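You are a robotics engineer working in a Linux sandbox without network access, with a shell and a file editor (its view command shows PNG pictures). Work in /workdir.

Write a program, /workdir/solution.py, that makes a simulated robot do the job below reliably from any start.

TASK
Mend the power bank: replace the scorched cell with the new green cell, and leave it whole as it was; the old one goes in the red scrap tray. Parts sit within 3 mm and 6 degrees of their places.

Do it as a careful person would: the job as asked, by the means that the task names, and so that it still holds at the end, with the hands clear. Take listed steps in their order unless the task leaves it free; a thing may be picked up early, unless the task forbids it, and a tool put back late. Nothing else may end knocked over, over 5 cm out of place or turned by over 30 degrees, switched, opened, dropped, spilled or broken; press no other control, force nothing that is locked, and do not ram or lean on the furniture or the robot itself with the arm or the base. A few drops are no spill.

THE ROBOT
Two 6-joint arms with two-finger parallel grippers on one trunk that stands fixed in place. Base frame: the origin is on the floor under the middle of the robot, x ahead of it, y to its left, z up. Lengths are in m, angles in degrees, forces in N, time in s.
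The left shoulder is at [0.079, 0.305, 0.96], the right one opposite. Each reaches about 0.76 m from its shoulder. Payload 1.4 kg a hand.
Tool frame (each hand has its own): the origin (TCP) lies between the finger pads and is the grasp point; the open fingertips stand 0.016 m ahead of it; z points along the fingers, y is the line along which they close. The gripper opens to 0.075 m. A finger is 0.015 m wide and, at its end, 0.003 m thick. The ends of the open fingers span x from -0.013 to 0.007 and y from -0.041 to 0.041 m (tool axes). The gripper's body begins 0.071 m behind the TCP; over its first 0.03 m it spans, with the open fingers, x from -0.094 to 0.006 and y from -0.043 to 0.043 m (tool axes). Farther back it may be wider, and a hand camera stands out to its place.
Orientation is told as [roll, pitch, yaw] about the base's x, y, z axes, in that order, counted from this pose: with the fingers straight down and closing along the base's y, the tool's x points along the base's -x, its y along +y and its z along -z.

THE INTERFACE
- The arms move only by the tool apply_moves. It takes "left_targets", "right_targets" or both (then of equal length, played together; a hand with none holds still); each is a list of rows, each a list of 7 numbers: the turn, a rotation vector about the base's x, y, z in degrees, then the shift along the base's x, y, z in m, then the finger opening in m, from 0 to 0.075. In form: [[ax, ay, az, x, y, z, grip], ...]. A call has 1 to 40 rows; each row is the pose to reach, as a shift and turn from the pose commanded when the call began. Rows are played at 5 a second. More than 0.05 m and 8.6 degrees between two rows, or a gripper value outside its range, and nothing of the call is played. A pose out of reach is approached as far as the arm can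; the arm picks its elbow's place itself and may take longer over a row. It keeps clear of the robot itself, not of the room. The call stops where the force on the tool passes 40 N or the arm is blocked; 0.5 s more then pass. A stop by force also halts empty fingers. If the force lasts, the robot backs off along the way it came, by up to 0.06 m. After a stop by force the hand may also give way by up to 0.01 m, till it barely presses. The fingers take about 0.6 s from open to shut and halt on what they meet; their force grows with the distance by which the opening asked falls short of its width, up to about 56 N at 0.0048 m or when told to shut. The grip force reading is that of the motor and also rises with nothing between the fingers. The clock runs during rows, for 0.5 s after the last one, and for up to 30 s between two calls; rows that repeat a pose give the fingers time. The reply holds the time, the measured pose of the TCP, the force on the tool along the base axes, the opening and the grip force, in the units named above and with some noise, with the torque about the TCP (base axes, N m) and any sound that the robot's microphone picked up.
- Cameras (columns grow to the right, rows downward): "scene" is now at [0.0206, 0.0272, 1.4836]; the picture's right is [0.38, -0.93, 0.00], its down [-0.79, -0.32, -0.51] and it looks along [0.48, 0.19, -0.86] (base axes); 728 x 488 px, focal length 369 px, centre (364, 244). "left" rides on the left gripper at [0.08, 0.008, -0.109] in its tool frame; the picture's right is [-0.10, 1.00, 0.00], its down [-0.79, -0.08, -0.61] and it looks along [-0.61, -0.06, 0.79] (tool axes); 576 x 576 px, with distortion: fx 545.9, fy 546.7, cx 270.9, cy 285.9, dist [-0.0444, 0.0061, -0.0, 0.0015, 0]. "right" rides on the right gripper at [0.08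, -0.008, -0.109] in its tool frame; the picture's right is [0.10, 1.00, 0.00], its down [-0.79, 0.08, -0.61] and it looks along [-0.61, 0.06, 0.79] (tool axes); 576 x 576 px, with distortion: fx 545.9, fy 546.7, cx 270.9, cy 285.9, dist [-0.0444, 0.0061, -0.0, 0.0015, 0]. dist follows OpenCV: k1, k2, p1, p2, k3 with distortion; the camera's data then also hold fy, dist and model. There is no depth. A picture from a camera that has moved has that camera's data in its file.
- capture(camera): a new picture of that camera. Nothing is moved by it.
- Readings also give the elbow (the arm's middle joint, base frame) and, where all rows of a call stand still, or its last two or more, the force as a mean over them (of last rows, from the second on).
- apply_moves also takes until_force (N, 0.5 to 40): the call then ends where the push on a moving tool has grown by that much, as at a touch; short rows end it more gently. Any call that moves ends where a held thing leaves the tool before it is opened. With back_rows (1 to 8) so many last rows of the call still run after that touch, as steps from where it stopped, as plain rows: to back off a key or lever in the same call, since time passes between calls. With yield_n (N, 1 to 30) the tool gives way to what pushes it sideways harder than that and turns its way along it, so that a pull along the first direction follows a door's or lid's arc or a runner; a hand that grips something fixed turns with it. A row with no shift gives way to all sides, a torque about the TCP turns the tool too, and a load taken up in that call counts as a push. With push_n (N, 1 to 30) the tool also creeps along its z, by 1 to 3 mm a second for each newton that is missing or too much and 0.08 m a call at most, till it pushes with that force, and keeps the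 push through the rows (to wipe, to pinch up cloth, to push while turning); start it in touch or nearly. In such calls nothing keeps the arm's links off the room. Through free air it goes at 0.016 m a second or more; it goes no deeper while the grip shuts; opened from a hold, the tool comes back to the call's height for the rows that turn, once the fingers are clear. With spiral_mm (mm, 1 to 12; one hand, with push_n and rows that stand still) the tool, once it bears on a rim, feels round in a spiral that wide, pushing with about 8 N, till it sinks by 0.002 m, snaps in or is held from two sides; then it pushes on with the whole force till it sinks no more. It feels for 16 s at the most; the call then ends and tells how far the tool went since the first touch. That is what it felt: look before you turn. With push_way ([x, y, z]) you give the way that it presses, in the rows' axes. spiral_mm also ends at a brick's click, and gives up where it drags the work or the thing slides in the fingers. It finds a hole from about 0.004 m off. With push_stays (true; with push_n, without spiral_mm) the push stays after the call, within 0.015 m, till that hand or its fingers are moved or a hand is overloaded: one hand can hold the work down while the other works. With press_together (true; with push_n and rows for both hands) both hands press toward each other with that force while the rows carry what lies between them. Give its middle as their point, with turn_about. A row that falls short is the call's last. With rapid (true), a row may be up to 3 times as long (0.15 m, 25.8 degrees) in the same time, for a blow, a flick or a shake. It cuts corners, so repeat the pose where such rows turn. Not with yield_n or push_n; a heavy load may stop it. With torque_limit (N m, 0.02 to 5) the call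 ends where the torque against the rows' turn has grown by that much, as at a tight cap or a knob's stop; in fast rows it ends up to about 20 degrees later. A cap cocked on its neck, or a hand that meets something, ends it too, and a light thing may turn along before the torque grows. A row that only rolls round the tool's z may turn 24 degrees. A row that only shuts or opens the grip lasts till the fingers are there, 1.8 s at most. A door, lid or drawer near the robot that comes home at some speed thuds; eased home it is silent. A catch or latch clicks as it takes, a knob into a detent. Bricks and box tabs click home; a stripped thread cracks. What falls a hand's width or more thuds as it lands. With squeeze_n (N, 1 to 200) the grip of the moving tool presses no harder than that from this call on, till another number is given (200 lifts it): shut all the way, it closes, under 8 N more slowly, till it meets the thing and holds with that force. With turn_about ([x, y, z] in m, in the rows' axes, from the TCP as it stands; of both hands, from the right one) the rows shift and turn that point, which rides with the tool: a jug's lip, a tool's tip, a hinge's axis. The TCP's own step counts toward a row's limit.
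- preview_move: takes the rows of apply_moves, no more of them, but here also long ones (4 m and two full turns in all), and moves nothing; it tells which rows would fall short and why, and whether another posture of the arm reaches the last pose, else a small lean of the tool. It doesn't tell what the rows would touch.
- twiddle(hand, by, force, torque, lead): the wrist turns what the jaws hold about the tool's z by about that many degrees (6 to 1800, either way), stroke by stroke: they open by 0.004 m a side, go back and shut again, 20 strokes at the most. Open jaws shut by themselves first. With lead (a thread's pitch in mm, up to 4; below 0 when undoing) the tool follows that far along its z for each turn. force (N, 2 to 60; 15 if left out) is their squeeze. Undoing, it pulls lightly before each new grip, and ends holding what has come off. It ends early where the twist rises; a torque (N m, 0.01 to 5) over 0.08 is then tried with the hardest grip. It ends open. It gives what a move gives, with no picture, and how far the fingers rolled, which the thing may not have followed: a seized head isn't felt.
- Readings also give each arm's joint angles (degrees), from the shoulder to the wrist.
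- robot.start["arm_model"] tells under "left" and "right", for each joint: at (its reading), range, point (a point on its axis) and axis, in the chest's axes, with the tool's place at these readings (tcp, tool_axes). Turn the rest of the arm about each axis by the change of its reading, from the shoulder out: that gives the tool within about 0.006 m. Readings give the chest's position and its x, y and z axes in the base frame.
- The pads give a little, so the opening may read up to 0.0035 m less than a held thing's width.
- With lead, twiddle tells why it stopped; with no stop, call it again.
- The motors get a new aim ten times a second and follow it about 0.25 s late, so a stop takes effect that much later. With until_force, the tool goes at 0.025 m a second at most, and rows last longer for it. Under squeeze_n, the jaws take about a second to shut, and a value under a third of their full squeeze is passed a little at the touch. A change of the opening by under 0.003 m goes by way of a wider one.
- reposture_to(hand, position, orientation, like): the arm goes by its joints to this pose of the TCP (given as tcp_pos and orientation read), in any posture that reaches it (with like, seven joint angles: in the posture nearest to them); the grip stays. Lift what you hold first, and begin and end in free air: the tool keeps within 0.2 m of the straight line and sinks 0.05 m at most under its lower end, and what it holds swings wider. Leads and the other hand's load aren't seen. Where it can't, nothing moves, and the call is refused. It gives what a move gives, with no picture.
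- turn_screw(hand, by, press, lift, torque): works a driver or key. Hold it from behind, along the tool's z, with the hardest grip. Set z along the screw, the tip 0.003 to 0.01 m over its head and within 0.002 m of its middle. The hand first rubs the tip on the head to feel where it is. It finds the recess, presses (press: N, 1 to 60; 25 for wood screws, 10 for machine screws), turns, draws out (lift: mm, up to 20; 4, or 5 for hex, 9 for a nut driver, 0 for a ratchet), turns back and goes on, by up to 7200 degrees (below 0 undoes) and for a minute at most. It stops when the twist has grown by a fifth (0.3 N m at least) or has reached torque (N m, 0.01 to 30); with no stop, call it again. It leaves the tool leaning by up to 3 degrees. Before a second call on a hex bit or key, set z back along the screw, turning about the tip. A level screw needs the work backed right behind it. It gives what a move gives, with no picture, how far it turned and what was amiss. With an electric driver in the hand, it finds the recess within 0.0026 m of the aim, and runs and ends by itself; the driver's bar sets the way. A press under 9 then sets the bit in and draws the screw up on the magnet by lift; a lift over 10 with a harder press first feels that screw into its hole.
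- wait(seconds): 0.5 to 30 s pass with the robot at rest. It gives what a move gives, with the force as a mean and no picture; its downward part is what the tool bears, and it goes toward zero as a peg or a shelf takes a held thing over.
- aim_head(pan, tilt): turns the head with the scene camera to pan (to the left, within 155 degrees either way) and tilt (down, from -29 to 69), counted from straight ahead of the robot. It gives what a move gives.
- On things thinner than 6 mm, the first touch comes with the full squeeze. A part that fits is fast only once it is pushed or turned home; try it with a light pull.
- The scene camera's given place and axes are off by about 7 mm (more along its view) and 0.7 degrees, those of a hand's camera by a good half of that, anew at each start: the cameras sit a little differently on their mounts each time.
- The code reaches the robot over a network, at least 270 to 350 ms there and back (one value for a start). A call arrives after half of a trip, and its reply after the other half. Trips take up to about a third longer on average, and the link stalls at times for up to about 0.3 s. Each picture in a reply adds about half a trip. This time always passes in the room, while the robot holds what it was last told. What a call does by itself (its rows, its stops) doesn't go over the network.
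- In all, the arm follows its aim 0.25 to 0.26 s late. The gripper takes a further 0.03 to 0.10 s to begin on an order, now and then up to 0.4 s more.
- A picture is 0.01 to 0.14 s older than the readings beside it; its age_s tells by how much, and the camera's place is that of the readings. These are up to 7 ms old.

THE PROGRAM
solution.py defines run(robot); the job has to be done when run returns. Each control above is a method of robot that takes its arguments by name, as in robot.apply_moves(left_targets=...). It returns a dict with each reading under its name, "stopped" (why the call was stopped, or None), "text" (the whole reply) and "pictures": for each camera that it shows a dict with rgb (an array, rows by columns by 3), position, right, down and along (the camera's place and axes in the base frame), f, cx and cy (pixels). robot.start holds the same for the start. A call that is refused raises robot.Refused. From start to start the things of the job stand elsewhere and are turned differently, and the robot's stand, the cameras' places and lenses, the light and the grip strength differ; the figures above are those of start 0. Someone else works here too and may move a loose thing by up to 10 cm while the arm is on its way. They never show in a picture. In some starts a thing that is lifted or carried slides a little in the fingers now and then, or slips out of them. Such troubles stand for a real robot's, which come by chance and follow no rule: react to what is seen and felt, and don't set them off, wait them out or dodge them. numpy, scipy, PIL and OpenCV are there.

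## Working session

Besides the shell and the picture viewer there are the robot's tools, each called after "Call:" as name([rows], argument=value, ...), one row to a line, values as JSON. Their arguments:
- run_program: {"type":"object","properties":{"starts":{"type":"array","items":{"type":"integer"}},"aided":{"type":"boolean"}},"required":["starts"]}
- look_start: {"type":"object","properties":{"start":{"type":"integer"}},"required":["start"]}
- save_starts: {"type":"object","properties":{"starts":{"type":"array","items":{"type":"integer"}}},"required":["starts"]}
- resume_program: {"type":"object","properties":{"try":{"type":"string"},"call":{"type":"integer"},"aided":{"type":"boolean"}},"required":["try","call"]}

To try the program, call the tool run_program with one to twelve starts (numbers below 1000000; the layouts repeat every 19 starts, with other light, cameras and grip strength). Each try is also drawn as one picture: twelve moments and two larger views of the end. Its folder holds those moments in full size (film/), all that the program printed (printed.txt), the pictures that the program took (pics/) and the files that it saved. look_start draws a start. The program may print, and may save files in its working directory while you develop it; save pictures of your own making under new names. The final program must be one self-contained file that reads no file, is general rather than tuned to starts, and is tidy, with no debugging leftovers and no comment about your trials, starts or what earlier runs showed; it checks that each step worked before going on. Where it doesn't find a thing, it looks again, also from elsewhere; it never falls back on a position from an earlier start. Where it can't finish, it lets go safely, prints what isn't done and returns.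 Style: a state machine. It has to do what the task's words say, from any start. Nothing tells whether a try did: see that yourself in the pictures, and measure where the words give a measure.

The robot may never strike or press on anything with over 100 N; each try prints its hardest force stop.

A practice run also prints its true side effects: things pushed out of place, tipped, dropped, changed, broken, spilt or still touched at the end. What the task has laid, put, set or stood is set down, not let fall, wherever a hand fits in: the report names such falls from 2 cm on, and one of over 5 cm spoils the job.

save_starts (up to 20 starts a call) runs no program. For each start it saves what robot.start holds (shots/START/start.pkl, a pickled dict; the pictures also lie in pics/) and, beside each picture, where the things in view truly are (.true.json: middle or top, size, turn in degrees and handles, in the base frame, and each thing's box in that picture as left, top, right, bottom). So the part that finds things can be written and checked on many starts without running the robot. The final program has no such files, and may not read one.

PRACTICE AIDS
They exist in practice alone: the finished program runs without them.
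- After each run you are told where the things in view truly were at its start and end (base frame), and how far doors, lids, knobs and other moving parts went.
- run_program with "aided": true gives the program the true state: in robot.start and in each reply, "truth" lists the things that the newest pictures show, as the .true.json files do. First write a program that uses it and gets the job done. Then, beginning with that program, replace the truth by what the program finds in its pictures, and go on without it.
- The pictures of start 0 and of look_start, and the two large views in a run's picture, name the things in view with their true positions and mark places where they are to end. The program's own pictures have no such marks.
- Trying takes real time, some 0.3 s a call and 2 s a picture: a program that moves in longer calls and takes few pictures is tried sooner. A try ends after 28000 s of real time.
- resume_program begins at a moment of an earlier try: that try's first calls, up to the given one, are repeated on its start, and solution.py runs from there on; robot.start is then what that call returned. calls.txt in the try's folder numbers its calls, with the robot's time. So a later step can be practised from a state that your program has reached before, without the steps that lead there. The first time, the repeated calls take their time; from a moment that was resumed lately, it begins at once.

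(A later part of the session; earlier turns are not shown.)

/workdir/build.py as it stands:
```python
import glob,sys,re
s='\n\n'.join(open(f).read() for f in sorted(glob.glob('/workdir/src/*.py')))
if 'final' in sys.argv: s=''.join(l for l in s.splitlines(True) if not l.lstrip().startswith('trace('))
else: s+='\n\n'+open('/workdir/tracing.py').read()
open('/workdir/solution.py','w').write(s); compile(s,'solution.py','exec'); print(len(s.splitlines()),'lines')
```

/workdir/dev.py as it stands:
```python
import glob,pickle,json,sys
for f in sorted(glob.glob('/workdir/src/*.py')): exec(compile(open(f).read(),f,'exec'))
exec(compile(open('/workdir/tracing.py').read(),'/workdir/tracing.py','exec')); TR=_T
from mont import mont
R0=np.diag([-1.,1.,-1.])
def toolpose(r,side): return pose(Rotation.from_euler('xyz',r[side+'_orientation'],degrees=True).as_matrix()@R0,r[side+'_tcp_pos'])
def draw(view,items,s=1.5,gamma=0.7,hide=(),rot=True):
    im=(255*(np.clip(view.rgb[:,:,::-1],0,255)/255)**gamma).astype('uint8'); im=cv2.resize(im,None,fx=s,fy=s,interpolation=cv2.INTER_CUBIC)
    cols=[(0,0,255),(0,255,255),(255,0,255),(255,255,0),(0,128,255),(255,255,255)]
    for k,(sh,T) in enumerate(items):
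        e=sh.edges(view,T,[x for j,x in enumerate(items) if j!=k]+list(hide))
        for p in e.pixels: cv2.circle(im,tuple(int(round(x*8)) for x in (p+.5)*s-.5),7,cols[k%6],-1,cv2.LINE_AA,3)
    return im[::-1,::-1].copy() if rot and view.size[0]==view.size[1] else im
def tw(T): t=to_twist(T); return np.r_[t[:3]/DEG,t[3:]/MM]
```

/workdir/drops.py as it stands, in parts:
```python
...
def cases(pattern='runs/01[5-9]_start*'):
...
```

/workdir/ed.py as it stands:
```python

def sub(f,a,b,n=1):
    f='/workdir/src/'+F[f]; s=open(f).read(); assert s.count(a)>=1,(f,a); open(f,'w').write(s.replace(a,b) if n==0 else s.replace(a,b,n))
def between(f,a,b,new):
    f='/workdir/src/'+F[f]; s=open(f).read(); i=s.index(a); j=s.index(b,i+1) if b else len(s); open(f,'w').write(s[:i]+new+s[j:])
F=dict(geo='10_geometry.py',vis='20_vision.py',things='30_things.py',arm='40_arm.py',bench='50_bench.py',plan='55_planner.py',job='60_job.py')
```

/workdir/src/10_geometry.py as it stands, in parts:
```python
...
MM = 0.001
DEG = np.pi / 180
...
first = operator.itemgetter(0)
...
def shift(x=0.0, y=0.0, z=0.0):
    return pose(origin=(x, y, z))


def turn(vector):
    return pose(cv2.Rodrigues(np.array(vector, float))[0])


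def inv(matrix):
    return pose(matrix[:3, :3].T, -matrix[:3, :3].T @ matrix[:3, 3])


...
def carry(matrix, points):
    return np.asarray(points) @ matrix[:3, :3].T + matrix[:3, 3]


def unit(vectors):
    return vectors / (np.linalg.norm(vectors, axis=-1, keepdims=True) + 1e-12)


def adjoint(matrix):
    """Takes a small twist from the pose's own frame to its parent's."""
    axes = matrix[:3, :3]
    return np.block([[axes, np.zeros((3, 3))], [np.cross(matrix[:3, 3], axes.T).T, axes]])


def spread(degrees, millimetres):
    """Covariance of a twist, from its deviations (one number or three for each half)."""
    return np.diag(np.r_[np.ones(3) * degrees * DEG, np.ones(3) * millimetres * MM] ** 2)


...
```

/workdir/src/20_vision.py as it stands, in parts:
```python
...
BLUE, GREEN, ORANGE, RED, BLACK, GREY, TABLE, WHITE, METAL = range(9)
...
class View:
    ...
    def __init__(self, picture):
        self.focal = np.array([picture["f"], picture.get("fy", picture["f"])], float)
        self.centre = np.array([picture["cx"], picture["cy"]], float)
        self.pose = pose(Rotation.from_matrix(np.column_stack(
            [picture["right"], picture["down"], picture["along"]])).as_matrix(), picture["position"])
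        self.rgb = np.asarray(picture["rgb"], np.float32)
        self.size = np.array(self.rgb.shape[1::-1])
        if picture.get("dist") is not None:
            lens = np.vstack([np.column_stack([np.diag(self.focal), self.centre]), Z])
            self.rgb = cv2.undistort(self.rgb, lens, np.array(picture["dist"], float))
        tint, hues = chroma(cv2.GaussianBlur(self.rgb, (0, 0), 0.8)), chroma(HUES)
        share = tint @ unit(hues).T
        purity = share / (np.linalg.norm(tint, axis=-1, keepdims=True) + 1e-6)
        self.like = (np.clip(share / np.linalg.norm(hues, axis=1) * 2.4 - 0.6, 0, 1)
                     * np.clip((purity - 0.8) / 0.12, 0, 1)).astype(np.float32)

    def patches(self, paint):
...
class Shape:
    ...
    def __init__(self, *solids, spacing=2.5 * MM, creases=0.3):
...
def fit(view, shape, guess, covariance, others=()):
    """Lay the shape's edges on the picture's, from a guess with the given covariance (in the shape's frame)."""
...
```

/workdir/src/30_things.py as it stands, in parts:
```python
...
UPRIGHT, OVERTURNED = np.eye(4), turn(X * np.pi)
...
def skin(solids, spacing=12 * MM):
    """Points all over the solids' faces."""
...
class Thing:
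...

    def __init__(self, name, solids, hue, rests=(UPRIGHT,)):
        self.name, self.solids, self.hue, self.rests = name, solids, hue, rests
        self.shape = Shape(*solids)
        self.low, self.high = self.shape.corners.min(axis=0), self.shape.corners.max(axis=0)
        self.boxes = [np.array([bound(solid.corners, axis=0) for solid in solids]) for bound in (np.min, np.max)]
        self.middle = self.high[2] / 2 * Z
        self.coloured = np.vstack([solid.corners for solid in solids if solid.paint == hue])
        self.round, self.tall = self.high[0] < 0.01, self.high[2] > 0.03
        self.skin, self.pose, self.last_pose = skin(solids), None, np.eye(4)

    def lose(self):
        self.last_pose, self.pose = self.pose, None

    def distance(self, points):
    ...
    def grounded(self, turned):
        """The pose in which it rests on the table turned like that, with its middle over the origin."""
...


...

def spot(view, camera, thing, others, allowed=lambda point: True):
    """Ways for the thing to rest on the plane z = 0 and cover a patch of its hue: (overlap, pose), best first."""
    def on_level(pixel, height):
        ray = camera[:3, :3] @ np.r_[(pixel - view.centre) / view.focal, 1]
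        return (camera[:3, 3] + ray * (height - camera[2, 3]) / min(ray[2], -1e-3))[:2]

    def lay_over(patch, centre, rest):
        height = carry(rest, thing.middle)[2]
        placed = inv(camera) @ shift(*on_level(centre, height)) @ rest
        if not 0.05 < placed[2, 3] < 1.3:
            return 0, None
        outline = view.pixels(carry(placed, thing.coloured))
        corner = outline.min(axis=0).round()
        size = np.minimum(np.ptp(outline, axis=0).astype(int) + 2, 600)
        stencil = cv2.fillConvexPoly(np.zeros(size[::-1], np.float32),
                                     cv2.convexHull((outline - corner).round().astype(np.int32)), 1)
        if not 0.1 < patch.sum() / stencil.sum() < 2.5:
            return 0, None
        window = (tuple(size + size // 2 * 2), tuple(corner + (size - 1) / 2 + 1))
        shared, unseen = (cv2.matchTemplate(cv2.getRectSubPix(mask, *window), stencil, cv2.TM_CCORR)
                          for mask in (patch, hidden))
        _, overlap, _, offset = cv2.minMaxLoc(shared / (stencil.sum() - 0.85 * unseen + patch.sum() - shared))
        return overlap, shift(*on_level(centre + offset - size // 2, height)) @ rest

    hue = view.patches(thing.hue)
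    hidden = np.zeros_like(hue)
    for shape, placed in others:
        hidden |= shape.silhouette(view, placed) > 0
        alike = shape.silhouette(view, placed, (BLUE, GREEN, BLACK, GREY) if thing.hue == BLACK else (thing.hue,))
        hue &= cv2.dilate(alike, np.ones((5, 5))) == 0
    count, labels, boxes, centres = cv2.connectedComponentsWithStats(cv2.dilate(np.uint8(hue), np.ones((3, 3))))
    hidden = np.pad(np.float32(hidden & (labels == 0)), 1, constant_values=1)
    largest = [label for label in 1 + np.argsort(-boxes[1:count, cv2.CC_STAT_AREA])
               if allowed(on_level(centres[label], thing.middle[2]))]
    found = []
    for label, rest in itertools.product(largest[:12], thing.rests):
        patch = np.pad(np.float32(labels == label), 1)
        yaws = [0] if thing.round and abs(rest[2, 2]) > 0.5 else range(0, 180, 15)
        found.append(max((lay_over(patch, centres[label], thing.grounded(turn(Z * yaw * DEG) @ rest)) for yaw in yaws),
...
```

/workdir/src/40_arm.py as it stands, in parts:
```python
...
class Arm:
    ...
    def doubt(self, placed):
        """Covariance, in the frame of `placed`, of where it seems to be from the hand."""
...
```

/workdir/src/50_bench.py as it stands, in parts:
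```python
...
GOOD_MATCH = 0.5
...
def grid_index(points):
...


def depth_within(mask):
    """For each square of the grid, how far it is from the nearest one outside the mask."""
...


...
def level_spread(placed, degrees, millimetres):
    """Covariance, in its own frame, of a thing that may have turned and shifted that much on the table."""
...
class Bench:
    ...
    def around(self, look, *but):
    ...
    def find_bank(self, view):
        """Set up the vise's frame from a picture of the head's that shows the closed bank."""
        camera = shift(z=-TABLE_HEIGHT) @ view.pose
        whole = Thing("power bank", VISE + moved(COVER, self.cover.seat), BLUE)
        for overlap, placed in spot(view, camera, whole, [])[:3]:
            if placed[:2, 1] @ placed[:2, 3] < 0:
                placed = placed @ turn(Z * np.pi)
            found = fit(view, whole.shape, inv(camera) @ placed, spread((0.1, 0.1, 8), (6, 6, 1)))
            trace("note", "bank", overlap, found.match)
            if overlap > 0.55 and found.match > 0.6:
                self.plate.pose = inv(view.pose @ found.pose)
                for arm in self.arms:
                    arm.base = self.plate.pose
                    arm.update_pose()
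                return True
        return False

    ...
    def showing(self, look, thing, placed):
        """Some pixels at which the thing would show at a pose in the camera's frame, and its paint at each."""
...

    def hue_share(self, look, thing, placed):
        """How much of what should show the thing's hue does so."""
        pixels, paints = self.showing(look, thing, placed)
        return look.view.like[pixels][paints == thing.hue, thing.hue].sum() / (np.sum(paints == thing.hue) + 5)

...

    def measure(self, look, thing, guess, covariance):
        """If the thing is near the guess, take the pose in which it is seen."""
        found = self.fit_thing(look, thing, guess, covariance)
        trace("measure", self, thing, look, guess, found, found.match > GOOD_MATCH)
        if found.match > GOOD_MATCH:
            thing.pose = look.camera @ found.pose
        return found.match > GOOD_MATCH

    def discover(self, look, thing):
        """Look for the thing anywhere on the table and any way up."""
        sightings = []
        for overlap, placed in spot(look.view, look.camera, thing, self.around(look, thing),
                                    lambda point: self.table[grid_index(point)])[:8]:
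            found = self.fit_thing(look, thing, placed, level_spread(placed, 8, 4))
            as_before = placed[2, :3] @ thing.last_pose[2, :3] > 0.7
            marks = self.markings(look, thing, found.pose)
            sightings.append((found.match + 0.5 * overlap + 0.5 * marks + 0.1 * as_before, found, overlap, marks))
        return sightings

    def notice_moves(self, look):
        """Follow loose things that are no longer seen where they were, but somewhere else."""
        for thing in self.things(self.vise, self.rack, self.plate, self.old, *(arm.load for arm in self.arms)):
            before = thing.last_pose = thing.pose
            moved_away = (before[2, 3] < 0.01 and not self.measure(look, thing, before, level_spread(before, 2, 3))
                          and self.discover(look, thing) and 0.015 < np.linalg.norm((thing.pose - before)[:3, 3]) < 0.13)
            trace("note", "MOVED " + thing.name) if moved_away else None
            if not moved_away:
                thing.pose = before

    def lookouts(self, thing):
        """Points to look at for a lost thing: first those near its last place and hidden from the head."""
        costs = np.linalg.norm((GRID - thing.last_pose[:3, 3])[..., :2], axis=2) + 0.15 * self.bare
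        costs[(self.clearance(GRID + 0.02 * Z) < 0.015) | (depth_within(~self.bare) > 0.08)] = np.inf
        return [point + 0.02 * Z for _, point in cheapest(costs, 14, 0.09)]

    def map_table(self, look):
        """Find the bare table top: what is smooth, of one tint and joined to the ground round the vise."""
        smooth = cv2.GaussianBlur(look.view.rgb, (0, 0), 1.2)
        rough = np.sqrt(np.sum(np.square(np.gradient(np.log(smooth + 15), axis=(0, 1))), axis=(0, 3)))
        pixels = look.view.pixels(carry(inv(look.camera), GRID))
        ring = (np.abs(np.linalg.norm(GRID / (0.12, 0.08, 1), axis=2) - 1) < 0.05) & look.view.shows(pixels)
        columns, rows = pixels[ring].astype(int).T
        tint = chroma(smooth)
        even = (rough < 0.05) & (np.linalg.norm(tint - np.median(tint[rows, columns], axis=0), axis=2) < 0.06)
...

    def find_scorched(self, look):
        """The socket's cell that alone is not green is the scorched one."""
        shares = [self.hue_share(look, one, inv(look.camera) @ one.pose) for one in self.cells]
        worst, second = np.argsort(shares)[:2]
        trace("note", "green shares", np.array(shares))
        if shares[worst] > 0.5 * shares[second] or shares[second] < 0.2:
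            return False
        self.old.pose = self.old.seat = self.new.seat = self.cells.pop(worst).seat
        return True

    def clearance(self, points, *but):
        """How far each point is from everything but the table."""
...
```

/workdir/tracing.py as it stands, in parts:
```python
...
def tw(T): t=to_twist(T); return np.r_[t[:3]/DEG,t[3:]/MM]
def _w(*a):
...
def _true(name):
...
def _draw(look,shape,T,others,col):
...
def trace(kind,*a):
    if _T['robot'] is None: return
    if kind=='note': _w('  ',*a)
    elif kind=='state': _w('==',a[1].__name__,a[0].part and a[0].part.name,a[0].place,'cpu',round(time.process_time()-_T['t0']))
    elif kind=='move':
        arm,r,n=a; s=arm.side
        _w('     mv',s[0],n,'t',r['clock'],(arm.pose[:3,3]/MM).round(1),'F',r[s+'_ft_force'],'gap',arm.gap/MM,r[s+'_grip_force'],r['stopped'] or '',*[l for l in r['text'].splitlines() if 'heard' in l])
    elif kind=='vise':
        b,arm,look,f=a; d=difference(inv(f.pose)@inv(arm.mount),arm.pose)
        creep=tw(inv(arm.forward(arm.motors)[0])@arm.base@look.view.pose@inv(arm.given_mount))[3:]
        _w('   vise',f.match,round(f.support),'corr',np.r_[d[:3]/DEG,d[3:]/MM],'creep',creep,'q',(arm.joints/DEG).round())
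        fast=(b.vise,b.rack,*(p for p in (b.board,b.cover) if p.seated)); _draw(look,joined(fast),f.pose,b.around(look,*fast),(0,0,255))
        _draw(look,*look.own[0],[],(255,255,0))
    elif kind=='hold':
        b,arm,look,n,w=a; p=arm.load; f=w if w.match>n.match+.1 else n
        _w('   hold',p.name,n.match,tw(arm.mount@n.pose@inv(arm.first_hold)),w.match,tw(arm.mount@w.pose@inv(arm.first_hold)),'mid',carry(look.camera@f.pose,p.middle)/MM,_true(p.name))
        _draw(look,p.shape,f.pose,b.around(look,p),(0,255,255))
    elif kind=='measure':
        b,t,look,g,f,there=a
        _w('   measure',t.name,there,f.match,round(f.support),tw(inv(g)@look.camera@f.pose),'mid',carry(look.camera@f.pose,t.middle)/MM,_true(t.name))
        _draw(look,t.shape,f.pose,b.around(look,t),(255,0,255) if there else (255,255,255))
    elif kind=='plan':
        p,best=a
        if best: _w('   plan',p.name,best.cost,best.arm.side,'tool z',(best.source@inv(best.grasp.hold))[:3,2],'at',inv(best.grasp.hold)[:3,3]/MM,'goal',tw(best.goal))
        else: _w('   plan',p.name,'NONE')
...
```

View /workdir/v/a.jpg

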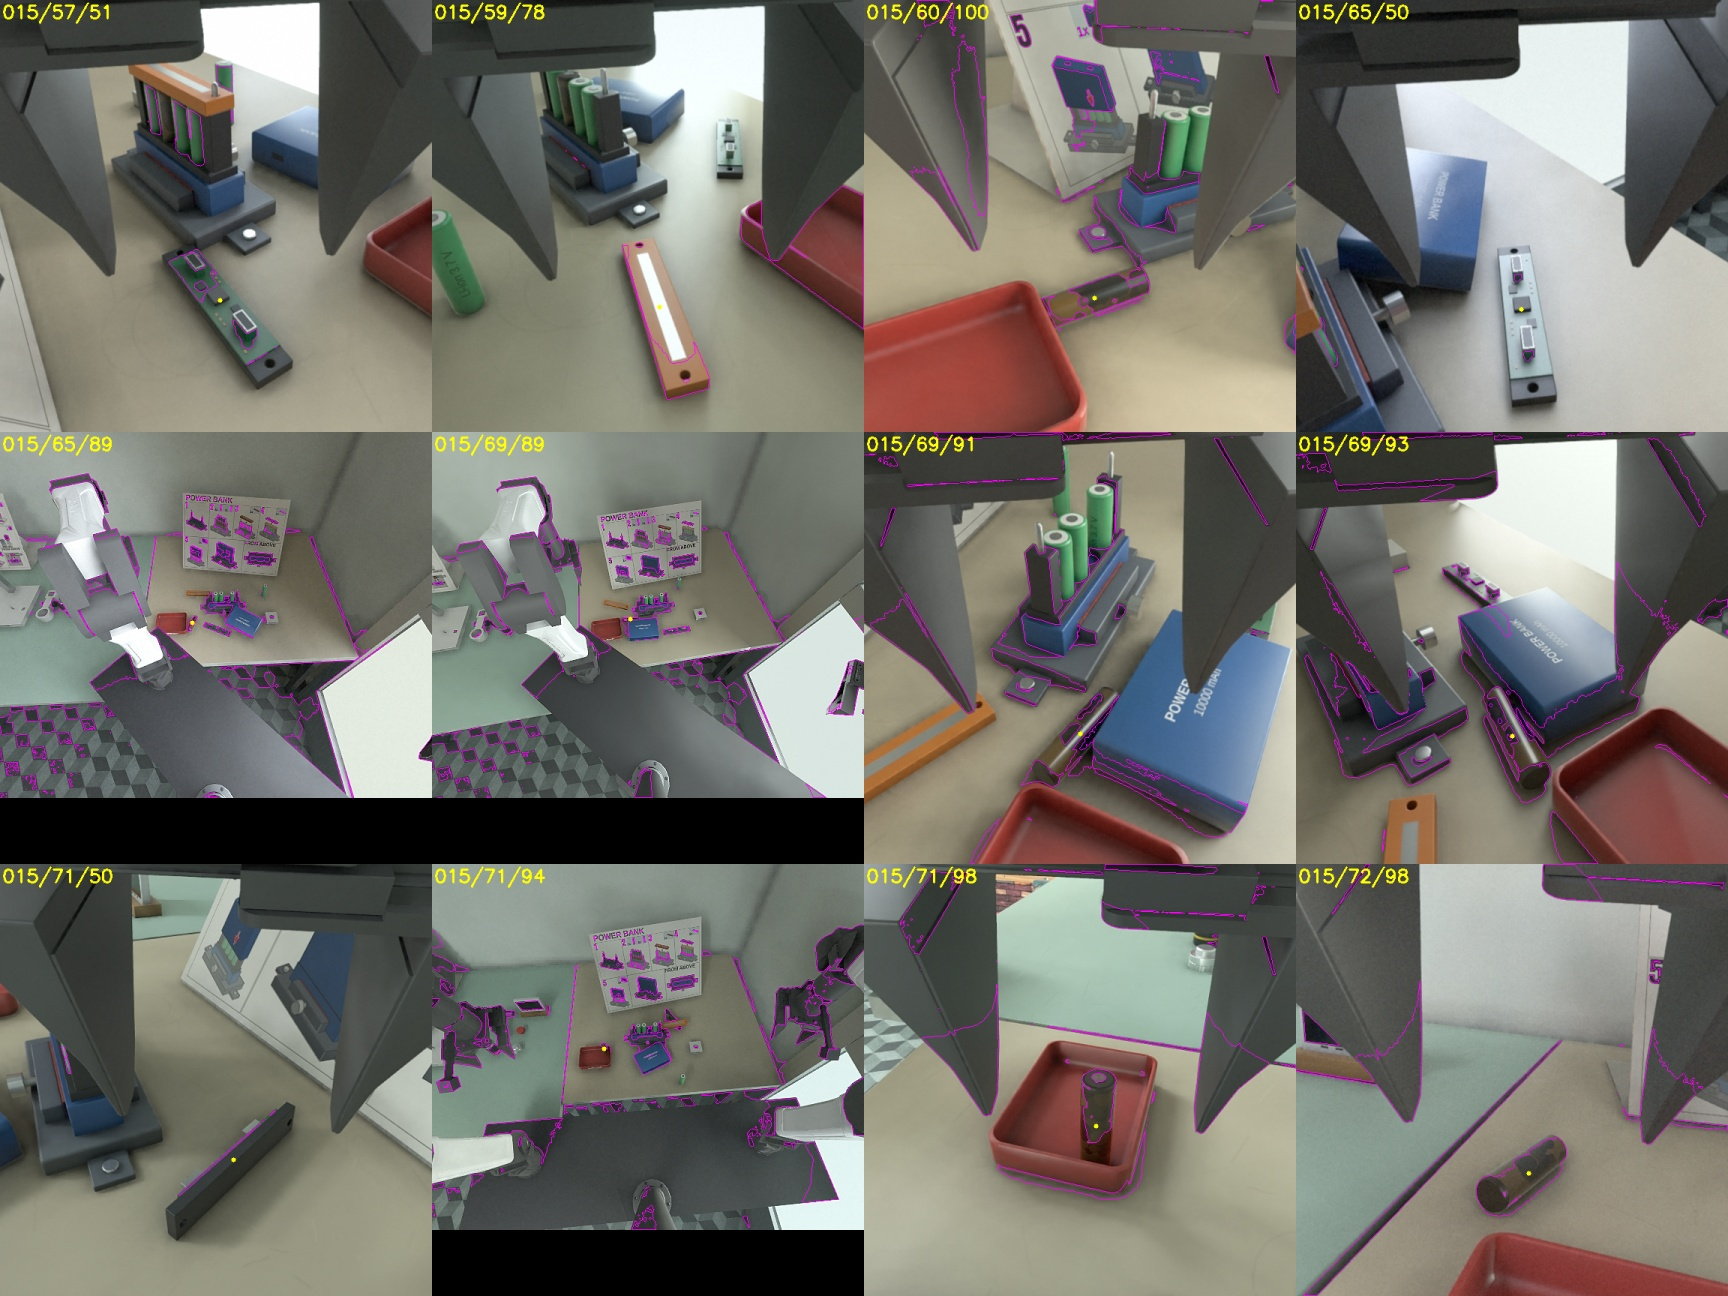

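```bash
cd /workdir && cat > /tmp/p2.py <<'EOF'
from ed import *
sub('vis','''        share = tint @ unit(hues).T
        purity = share / (np.linalg.norm(tint, axis=-1, keepdims=True) + 1e-6)
        self.like = (np.clip(share / np.linalg.norm(hues, axis=1) * 2.4 - 0.6, 0, 1)
                     * np.clip((purity - 0.8) / 0.12, 0, 1)).astype(np.float32)
''','''        self.tinge = tint @ hues.T / np.sum(hues ** 2, axis=1)
        purity = unit(tint) @ unit(hues).T
        self.like = np.float32(np.clip(2.4 * self.tinge - 0.6, 0, 1) * np.clip((purity - 0.8) / 0.12, 0, 1))
''')
sub('things','''    def __init__(self, name, solids, hue, rests=(UPRIGHT,)):''','''    def __init__(self, name, solids, hue, rests=(UPRIGHT,)):''')
sub('things','''        self.coloured = np.vstack([solid.corners for solid in solids if solid.paint == hue])
''','''        self.painted = {paint: np.vstack([solid.corners for solid in solids if solid.paint == paint])
                        for paint in {hue, solids[0].paint}}
''')
sub('things','''        self.skin, self.pose, self.last_pose = skin(solids), None, np.eye(4)

    def lose(self):
        self.last_pose, self.pose = self.pose, None
''','''        self.skin, self.pose, self.last_pose, self.hints = skin(solids), None, np.eye(4), []

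    def lose(self, *hints):
        """Forget where it is, but for poses that are worth a look."""
        self.pose, self.last_pose, self.hints = None, self.pose, [self.pose, *hints]
''')
sub('things','''def spot(view, camera, thing, others, allowed=lambda point: True):
    """Ways for the thing to rest on the plane z = 0 and cover a patch of its hue: (overlap, pose), best first."""''','''def spot(view, camera, thing, paint, others=(), allowed=lambda point: True):
    """Ways for the thing to rest on the plane z = 0 and cover a patch of a paint: (overlap, pose), best first."""''')
sub('things','thing.coloured','thing.painted[paint]')
sub('things','''    hue = view.patches(thing.hue)
    hidden = np.zeros_like(hue)''','''    patches = view.patches(paint)
    hidden = np.zeros_like(patches)''')
sub('things','if thing.hue == BLACK else (thing.hue,))\n        hue &=','if paint == BLACK else (paint,))\n        patches &=')
sub('things','np.uint8(hue)','np.uint8(patches)')
sub('bench','spot(view, camera, whole, [])','spot(view, camera, whole, BLUE)')
between('bench','    def hue_share(','    def measure(','''    def tinge(self, look, thing, placed):
        """How much more of its hue the thing's coloured body shows than the picture does at large."""
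        pixels, paints = self.showing(look, thing, placed)
        tinge = look.view.tinge[..., thing.hue]
        shown = tinge[pixels][paints == thing.hue] - np.median(tinge)
        return shown.mean() if len(shown) > 0.15 * len(paints) else np.nan

    def markings(self, look, thing, placed):
        """How well the thing's label, contacts and the like fall on pixels that lack its hue, from -1 to 1."""
        pixels, paints = self.showing(look, thing, placed)
        if thing.hue == BLACK or len(set(paints)) < 2:
            return 0
        tinge, width = look.view.tinge[..., thing.hue], int(0.02 * look.view.focal[0] / max(placed[2, 3], 0.1))
        lack, marked = (cv2.dilate(tinge, np.ones((width, width))) - tinge)[pixels], paints != thing.hue
        return unit(lack - lack.mean()) @ unit(marked - marked.mean())

    def fit_thing(self, look, thing, guess, covariance):
        """Fit the thing near the guess; where its hue is lacking it does not match at all."""
        found = fit(look.view, thing.shape, inv(look.camera) @ guess, covariance + look.doubt(guess),
                    self.around(look, thing))
        pale = thing.hue != BLACK and self.tinge(look, thing, found.pose) < 0.08
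        return found._replace(match=0) if pale else found

''')
between('bench','    def discover(','    def notice_moves','''    def discover(self, look, thing):
        """Look for the thing any way up: on the table, and if it matches better so, leaning or lying on something."""
        def allowed(point):
            return self.table[grid_index(point)] or np.linalg.norm(point - thing.last_pose[:2, 3]) < 0.2 * len(thing.hints[:1])

        def judged(found):
            placed = look.camera @ found.pose
            if placed[:3, 0] @ thing.last_pose[:3, 0] < 0:
                placed = placed @ turn(Z * np.pi)
            pixels, _ = self.showing(look, thing, found.pose)
            score = (found.match * found.support / (found.support + 2) + 0.5 * self.markings(look, thing, found.pose)
                     + 0.4 * patches[pixels].sum() / (len(pixels[0]) + 10)
                     + 0.1 * placed[2, :3] @ thing.last_pose[2, :3] - np.linalg.norm((placed - thing.last_pose)[:2, 3]))
            return score, placed, found

        patches = np.any([look.view.patches(paint) for paint in thing.painted], axis=0)
        guesses = [placed for paint in thing.painted
                   for _, placed in spot(look.view, look.camera, thing, paint, self.around(look, thing), allowed)[:8]]
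        sightings = sorted((judged(self.fit_thing(look, thing, placed, level_spread(placed, 8, 4)))
                            for placed in guesses + thing.hints), key=first)
        for _, placed, found in sightings[-3:]:
            for share in (1, 0.3):
                sight = np.r_[0, 0, 0, 0.08 * inv(found.pose)[:3, 3]]
                change = adjoint(shift(*thing.middle))
                score, placed, found = judged(self.fit_thing(
                    look, thing, look.camera @ found.pose, share * (change @ spread(7, 2) @ change.T + np.outer(sight, sight))))
            if carry(placed, thing.skin)[:, 2].min() > -5 * MM:
                sightings.append((score - 0.15, placed, found))
        sightings = [sighting for sighting in sightings if sighting[2].match > GOOD_MATCH]
        trace("sightings", self, thing, look, sightings)
        if sightings:
            thing.pose = max(sightings, key=first)[1]
        return bool(sightings)

''')
between('bench','        shares = [self.hue_share','        self.old.pose = self.old.seat','''        greens = self.greens(look)
        worst, second = np.argsort(greens)[:2]
        if np.isnan(greens).any() or greens[worst] > 0.4 * greens[second] or greens[second] < 0.2:
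            return False
''')
sub('bench','''    def find_scorched(self, look):''','''    def greens(self, look):
        greens = np.array([self.tinge(look, one, inv(look.camera) @ one.seat) for one in self.cells])
        trace("note", "greens", greens)
        return greens

    def find_scorched(self, look):''')
s=open('tracing.py').read()
s=s.replace("    elif kind=='plan':","""    elif kind=='sightings':
        b,t,look,S=a; S=sorted(S,key=first,reverse=True)
        _w('   sightings',t.name,*['| %s s%.2f m%.2f %s'%(_up(p),s,f.match,(carry(p,t.middle)/MM).round()) for s,p,f in S[:2]],_true(t.name))
        if S: _draw(look,t.shape,S[0][2].pose,b.around(look,t),(255,0,255))
    elif kind=='plan':""").replace("def _w(","def _up(T): i=np.abs(T[2,:3]).argmax(); return '+-'[int(T[2,i]<0)]+'xyz'[i]+'%d'%(np.arccos(min(abs(T[2,i]),1))/DEG)\ndef _w(")
open('tracing.py','w').write(s)
EOF
PYTHONPATH=. python /tmp/p2.py
cat > t8.py <<'EOF'
from drops import *
import dev,time
from dev import _up
keep={}
dev.trace=lambda kind,*a: keep.update({kind:a})
for b,look,t,e in cases(*sys.argv[2:]):
    if sys.argv[1] not in t.name: continue
    b.table=depth_within(~b.bare)<.03; t0=time.time()
    if e['cam']=='scene': hints=[t.seat]
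    t.hints=list(hints)
    if b.discover(look,t) and e['cam']=='scene': hints.append(t.pose)
    S=sorted(keep['sightings'][3],key=first,reverse=True)
    print(e['id'][4:],e['cam'][0],e['true'][2],'%.0fs'%(time.time()-t0),*['| %s s%.2f m%.2f e%d'%(_up(p),s,f.match,np.linalg.norm(carry(p,t.middle)-e['true'][0])/MM) for s,p,f in S[:1]],'t%.2f'%b.tinge(look,t,S[0][2].pose) if S and t.hue!=BLACK else '')
EOF
export OMP_NUM_THREADS=1 OPENBLAS_NUM_THREADS=1; (python t8.py cover > /tmp/a.txt 2>&1 &  python t8.py bridge > /tmp/b.txt 2>&1; wait; python t8.py board > /tmp/c.txt 2>&1 &  python t8.py cell > /tmp/d.txt 2>&1; wait); paste /tmp/[abcd].txt | sed 's/0\././g; s/| //g'
```

```text
57/25 s 90 2s -y0 s1.28 m.92 e3 t.66	57/70 s 180 1s -z0 s1.21 m.85 e1 t.66	57/47 s 0 3s +z0 s1.39 m.72 e4 t.36	57/94 s 90 1s -x0 s1.04 m.93 e2 
57/27 l 90 6s -y0 s1.34 m.83 e1 t.72	57/72 l 180 3s -z0 s1.46 m.88 e1 t.70	57/49 l 0 6s +z0 s1.64 m.88 e1 t.58	57/96 l 90 3s -x0 s1.11 m.88 e1 
57/29 l 90 6s -y0 s1.05 m.66 e1 t.52	57/74 l 180 4s -z0 s1.53 m.91 e1 t.70	57/51 l 0 7s +z0 s1.15 m.75 e1 t.34	57/98 l 90 2s -x0 s1.04 m.80 e1 
58/28 s 90 2s -y0 s1.28 m.95 e3 t.63	58/71 s 180 1s -z0 s1.31 m.83 e2 t.71	58/48 s 0 3s +z0 s1.30 m.74 e4 t.40	58/95 s 90 1s -x0 s.76 m.74 e5 
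58/30 r 90 6s -y0 s1.21 m.78 e1 t.61	58/73 r 180 5s -z0 s1.52 m.93 e0 t.82	58/50 r 0 8s +z0 s1.69 m.89 e1 t.59	58/97 r 90 3s -x0 s.70 m.66 e5 
58/32 r 90 5s -y0 s1.29 m.87 e1 t.70	58/75 r 180 4s -z0 s1.42 m.91 e1 t.61	58/52 r 0 8s +z0 s1.52 m.80 e1 t.56	58/99 r 90 2s -x0 s.82 m.73 e4 
59/30 s 90 1s -y0 s1.26 m.92 e1 t.59	59/74 s 0 1s +z0 s1.36 m.68 e1 t.59	59/51 s 0 3s +z0 s1.40 m.78 e3 t.41	59/97 s 90 1s +z0 s.73 m.53 e25 
59/32 l 90 5s -y0 s1.42 m.88 e1 t.69	59/76 l 0 6s +z0 s1.70 m.89 e0 t.61	59/53 l 0 6s +z0 s1.65 m.90 e0 t.58	59/99 l 90 2s -x0 s.89 m.74 e0 
59/34 l 90 6s -y0 s1.38 m.90 e1 t.55	59/78 l 0 4s +z0 s1.04 m.59 e1 t.36	59/55 l 0 5s +z0 s1.78 m.91 e0 t.67	59/101 l 90 3s -x0 s.95 m.71 e0 
60/29 s 0 2s +z0 s1.34 m.89 e1 t.66	60/72 s 0 1s +z0 s1.62 m.84 e0 t.71	60/53 s 0 3s +z0 s1.36 m.75 e3 t.38	60/96 s 90 1s +x0 s1.16 m.95 e0 
60/31 r 0 5s +z0 s1.59 m.92 e1 t.68	60/74 r 0 4s +z0 s1.74 m.90 e1 t.77	60/55 r 0 8s +z0 s1.64 m.84 e1 t.50	60/98 r 90 3s +x0 s.94 m.69 e1 
60/33 r 0 6s +z0 s1.33 m.84 e0 t.60	60/76 r 0 5s +z0 s1.60 m.89 e2 t.65	60/57 r 0 7s +z0 s1.40 m.82 e1 t.41	60/100 r 90 2s +x0 s1.08 m.87 e2 
62/26 s 90 2s +y0 s1.19 m.83 e0 t.62	62/89 s 0 1s +z0 s1.51 m.80 e1 t.64	62/49 s 0 2s +z0 s1.35 m.76 e2 t.41	62/115 s 90 1s +x0 s1.12 m.93 e0 
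62/28 r 90 6s +y0 s1.07 m.67 e0 t.58	62/91 r 0 4s +z0 s1.71 m.91 e1 t.76	62/51 r 0 6s +z0 s1.58 m.90 e0 t.60	62/117 r 90 2s +x0 s1.10 m.79 e0 
62/30 r 90 5s +y0 s1.01 m.82 e2 t.47	62/93 r 0 5s +z0 s1.59 m.86 e1 t.59	62/53 r 0 6s +z0 s1.72 m.85 e0 t.69	62/119 r 90 2s +x0 s.97 m.73 e0 
65/26 s 102 2s -y0 s1.04 m.88 e11 t.61	65/66 s 0 1s +z0 s1.07 m.62 e2 t.58	65/46 s 0 2s +z0 s1.37 m.78 e3 t.43	65/89 s 90 1s +x0 s1.05 m.92 e1 
65/28 l 102 6s -y0 s.90 m.64 e12 t.60	65/68 l 0 4s +z0 s1.72 m.91 e1 t.69	65/48 l 0 7s +z0 s1.64 m.90 e0 t.53	65/91 l 90 3s +x0 s1.04 m.89 e0 
65/30 l 102 6s -y11 s1.12 m.97 e1 t.69	65/70 l 0 4s +z0 s1.62 m.91 e0 t.55	65/50 l 0 5s -z0 s.47 m.54 e209 tnan	65/93 l 90 3s +x0 s1.09 m.92 e1 
69/27 s 90 1s -y0 s1.24 m.94 e2 t.66	69/68 s 0 1s +z0 s1.12 m.59 e1 t.60	69/49 s 0 2s +z0 s1.39 m.80 e2 t.42	69/89 s 90 1s +z1 s.60 m.58 e46 
69/29 l 90 6s -y0 s1.23 m.81 e1 t.71	69/70 l 0 5s +z0 s1.71 m.91 e1 t.68	69/51 l 0 5s +z0 s1.65 m.85 e1 t.65	69/91 l 90 2s -x0 s.39 m.76 e460 
69/31 l 90 6s -y0 s1.14 m.80 e1 t.70	69/72 l 0 5s +z0 s1.75 m.92 e0 t.69	69/53 l 0 6s +z0 s1.75 m.86 e1 t.63	69/93 l 90 3s -x0 s.95 m.66 e49 
71/27 s 90 1s -y0 s1.31 m.94 e2 t.69	71/70 s 7 1s +z0 s1.23 m.65 e25 t.59	71/48 s 90 3s +y0 s1.09 m.55 e1 t.25	71/94 s 0 1s +z0 s.62 m.55 e7 
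71/29 r 90 5s -y0 s1.19 m.85 e1 t.67	71/72 r 7 4s +z6 s1.61 m.93 e1 t.68	71/50 r 90 5s +y0 s1.22 m.79 e1 tnan	71/96 r 0 3s +z0 s.93 m.64 e5 
71/31 r 90 5s -y0 s1.29 m.84 e1 t.74	71/74 r 7 4s +z5 s1.62 m.95 e2 t.76	71/52 r 90 5s +y0 s.94 m.59 e1 tnan	71/98 r 0 3s +z0 s1.01 m.71 e5 
72/26 s 90 2s +y0 s1.26 m.91 e2 t.62	72/68 s 0 1s +z0 s1.13 m.65 e1 t.56	72/49 s 0 2s +z0 s1.21 m.66 e2 t.35	72/94 s 90 1s +x0 s.98 m.98 e0 
72/28 r 90 6s +y1 s1.47 m.88 e4 t.72	72/70 r 0 4s +z0 s1.73 m.91 e0 t.71	72/51 r 0 7s +z0 s1.65 m.88 e0 t.56	72/96 r 90 2s +x0 s1.14 m.93 e3 
72/30 r 90 6s +y0 s1.34 m.90 e4 t.64	72/72 r 0 4s +z0 s1.76 m.92 e0 t.67	72/53 r 0 6s +z0 s1.73 m.87 e0 t.62	72/98 r 90 1s +x0 s.98 m.80 e4 
```

```bash
cd /workdir && export OMP_NUM_THREADS=1 OPENBLAS_NUM_THREADS=1; cat > t10.py <<'EOF'
from drops import *
rng=np.random.default_rng(0); F=[]
for b,look,t,e in cases():
    if e['true'][2]!=0 or e['cam']=='scene' or t.hue==BLACK: continue
    P=shift(*e['true'][0][:2])@t.grounded(turn(Z*e['true'][1]*DEG))
    f=fit(look.view,t.shape,inv(look.camera)@P,level_spread(P,3,5)+look.doubt(P),b.around(look,t))
    if f.match<.8: print(e['id'],t.name,'m%.2f t%.2f k%.2f'%(f.match,b.tinge(look,t,f.pose),b.markings(look,t,f.pose)),tw(inv(P)@look.camera@f.pose))
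    for k in range(6):
        a=rng.uniform(0,7); Q=shift(*rng.uniform(.025,.07)*np.array([np.cos(a),np.sin(a)]))@P
        if b.clearance(carry(Q,t.skin),t).min()<0: continue
        f=fit(look.view,t.shape,inv(look.camera)@Q,level_spread(Q,3,5)+look.doubt(Q),b.around(look,t))
        err=np.linalg.norm((look.camera@f.pose-P)[:3,3])/MM
        if err>4: F.append((round(f.match,2),round(b.tinge(look,t,f.pose),2),round(f.support),t.name,round(err)))
print(len(F)); [print(*x) for x in sorted(F,reverse=True)[:8]]
EOF
python t10.py
```

```text
015/57/51 charging board m0.75 t0.34 k-0.02 [0.56 0.33 0.17 0.62 0.54 0.12]
015/58/52 charging board m0.80 t0.56 k0.51 [-0.01  0.01  0.03 -1.03 -0.05 -1.14]
015/59/78 contact bridge m0.58 t0.36 k0.50 [-0.04  0.27 -0.47  0.62 -0.14  0.38]
015/65/50 charging board m0.56 t0.07 k-0.40 [ 0.05  0.16  0.47 -0.06 -0.85  1.33]
101
0.62 0.64 116 contact bridge 22
0.62 0.42 125 contact bridge 24
0.57 0.48 142 contact bridge 22
0.56 0.47 128 contact bridge 30
0.53 0.49 114 contact bridge 37
0.52 0.43 119 contact bridge 21
0.49 0.5 109 contact bridge 33
0.48 0.31 144 charging board 28
```

```bash
cd /workdir && python - <<'EOF'
import glob,re,collections,numpy as np
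D=collections.defaultdict(list)
for f in glob.glob('runs/011_*/log.txt'):
    for l in open(f):
        m=re.match(r'\s*\d+ == (\w+)',l)
        if m: st=m.group(1)
        m=re.match(r'\s*\d+\s+measure (.*?) (True|False) ([\d.]+) (\d+)',l)
        if m: D[st,m.group(1)].append(float(m.group(3)))
for k,v in sorted(D.items()): print(*k,len(v),np.percentile(v,[0,10,50]).round(2))
EOF
```

```text
approach charging board 20 [0.74 0.81 0.86]
approach contact bridge 44 [0.55 0.9  0.93]
approach cover 26 [0.17 0.26 0.85]
approach new cell 22 [0.63 0.69 0.76]
carry_over scrap tray 10 [0.62 0.79 0.87]
replan charging board 50 [0.17 0.28 0.67]
replan contact bridge 25 [0.21 0.35 0.73]
replan cover 71 [0.08 0.29 0.84]
replan new cell 42 [0.  0.3 0.8]
replan scrap tray 97 [0.13 0.31 0.85]
search contact bridge 2 [0.71 0.73 0.81]
search cover 44 [0.12 0.16 0.32]
search new cell 1 [0.83 0.83 0.83]
survey new cell 10 [0.53 0.62 0.8 ]
survey scrap tray 12 [0.83 0.85 0.92]
verify charging board 20 [0.77 0.83 0.88]
verify contact bridge 20 [0.61 0.92 0.94]
verify cover 20 [0.82 0.85 0.9 ]
verify new cell 10 [0.63 0.81 0.85]
verify scorched cell 10 [0.46 0.62 0.65]
```

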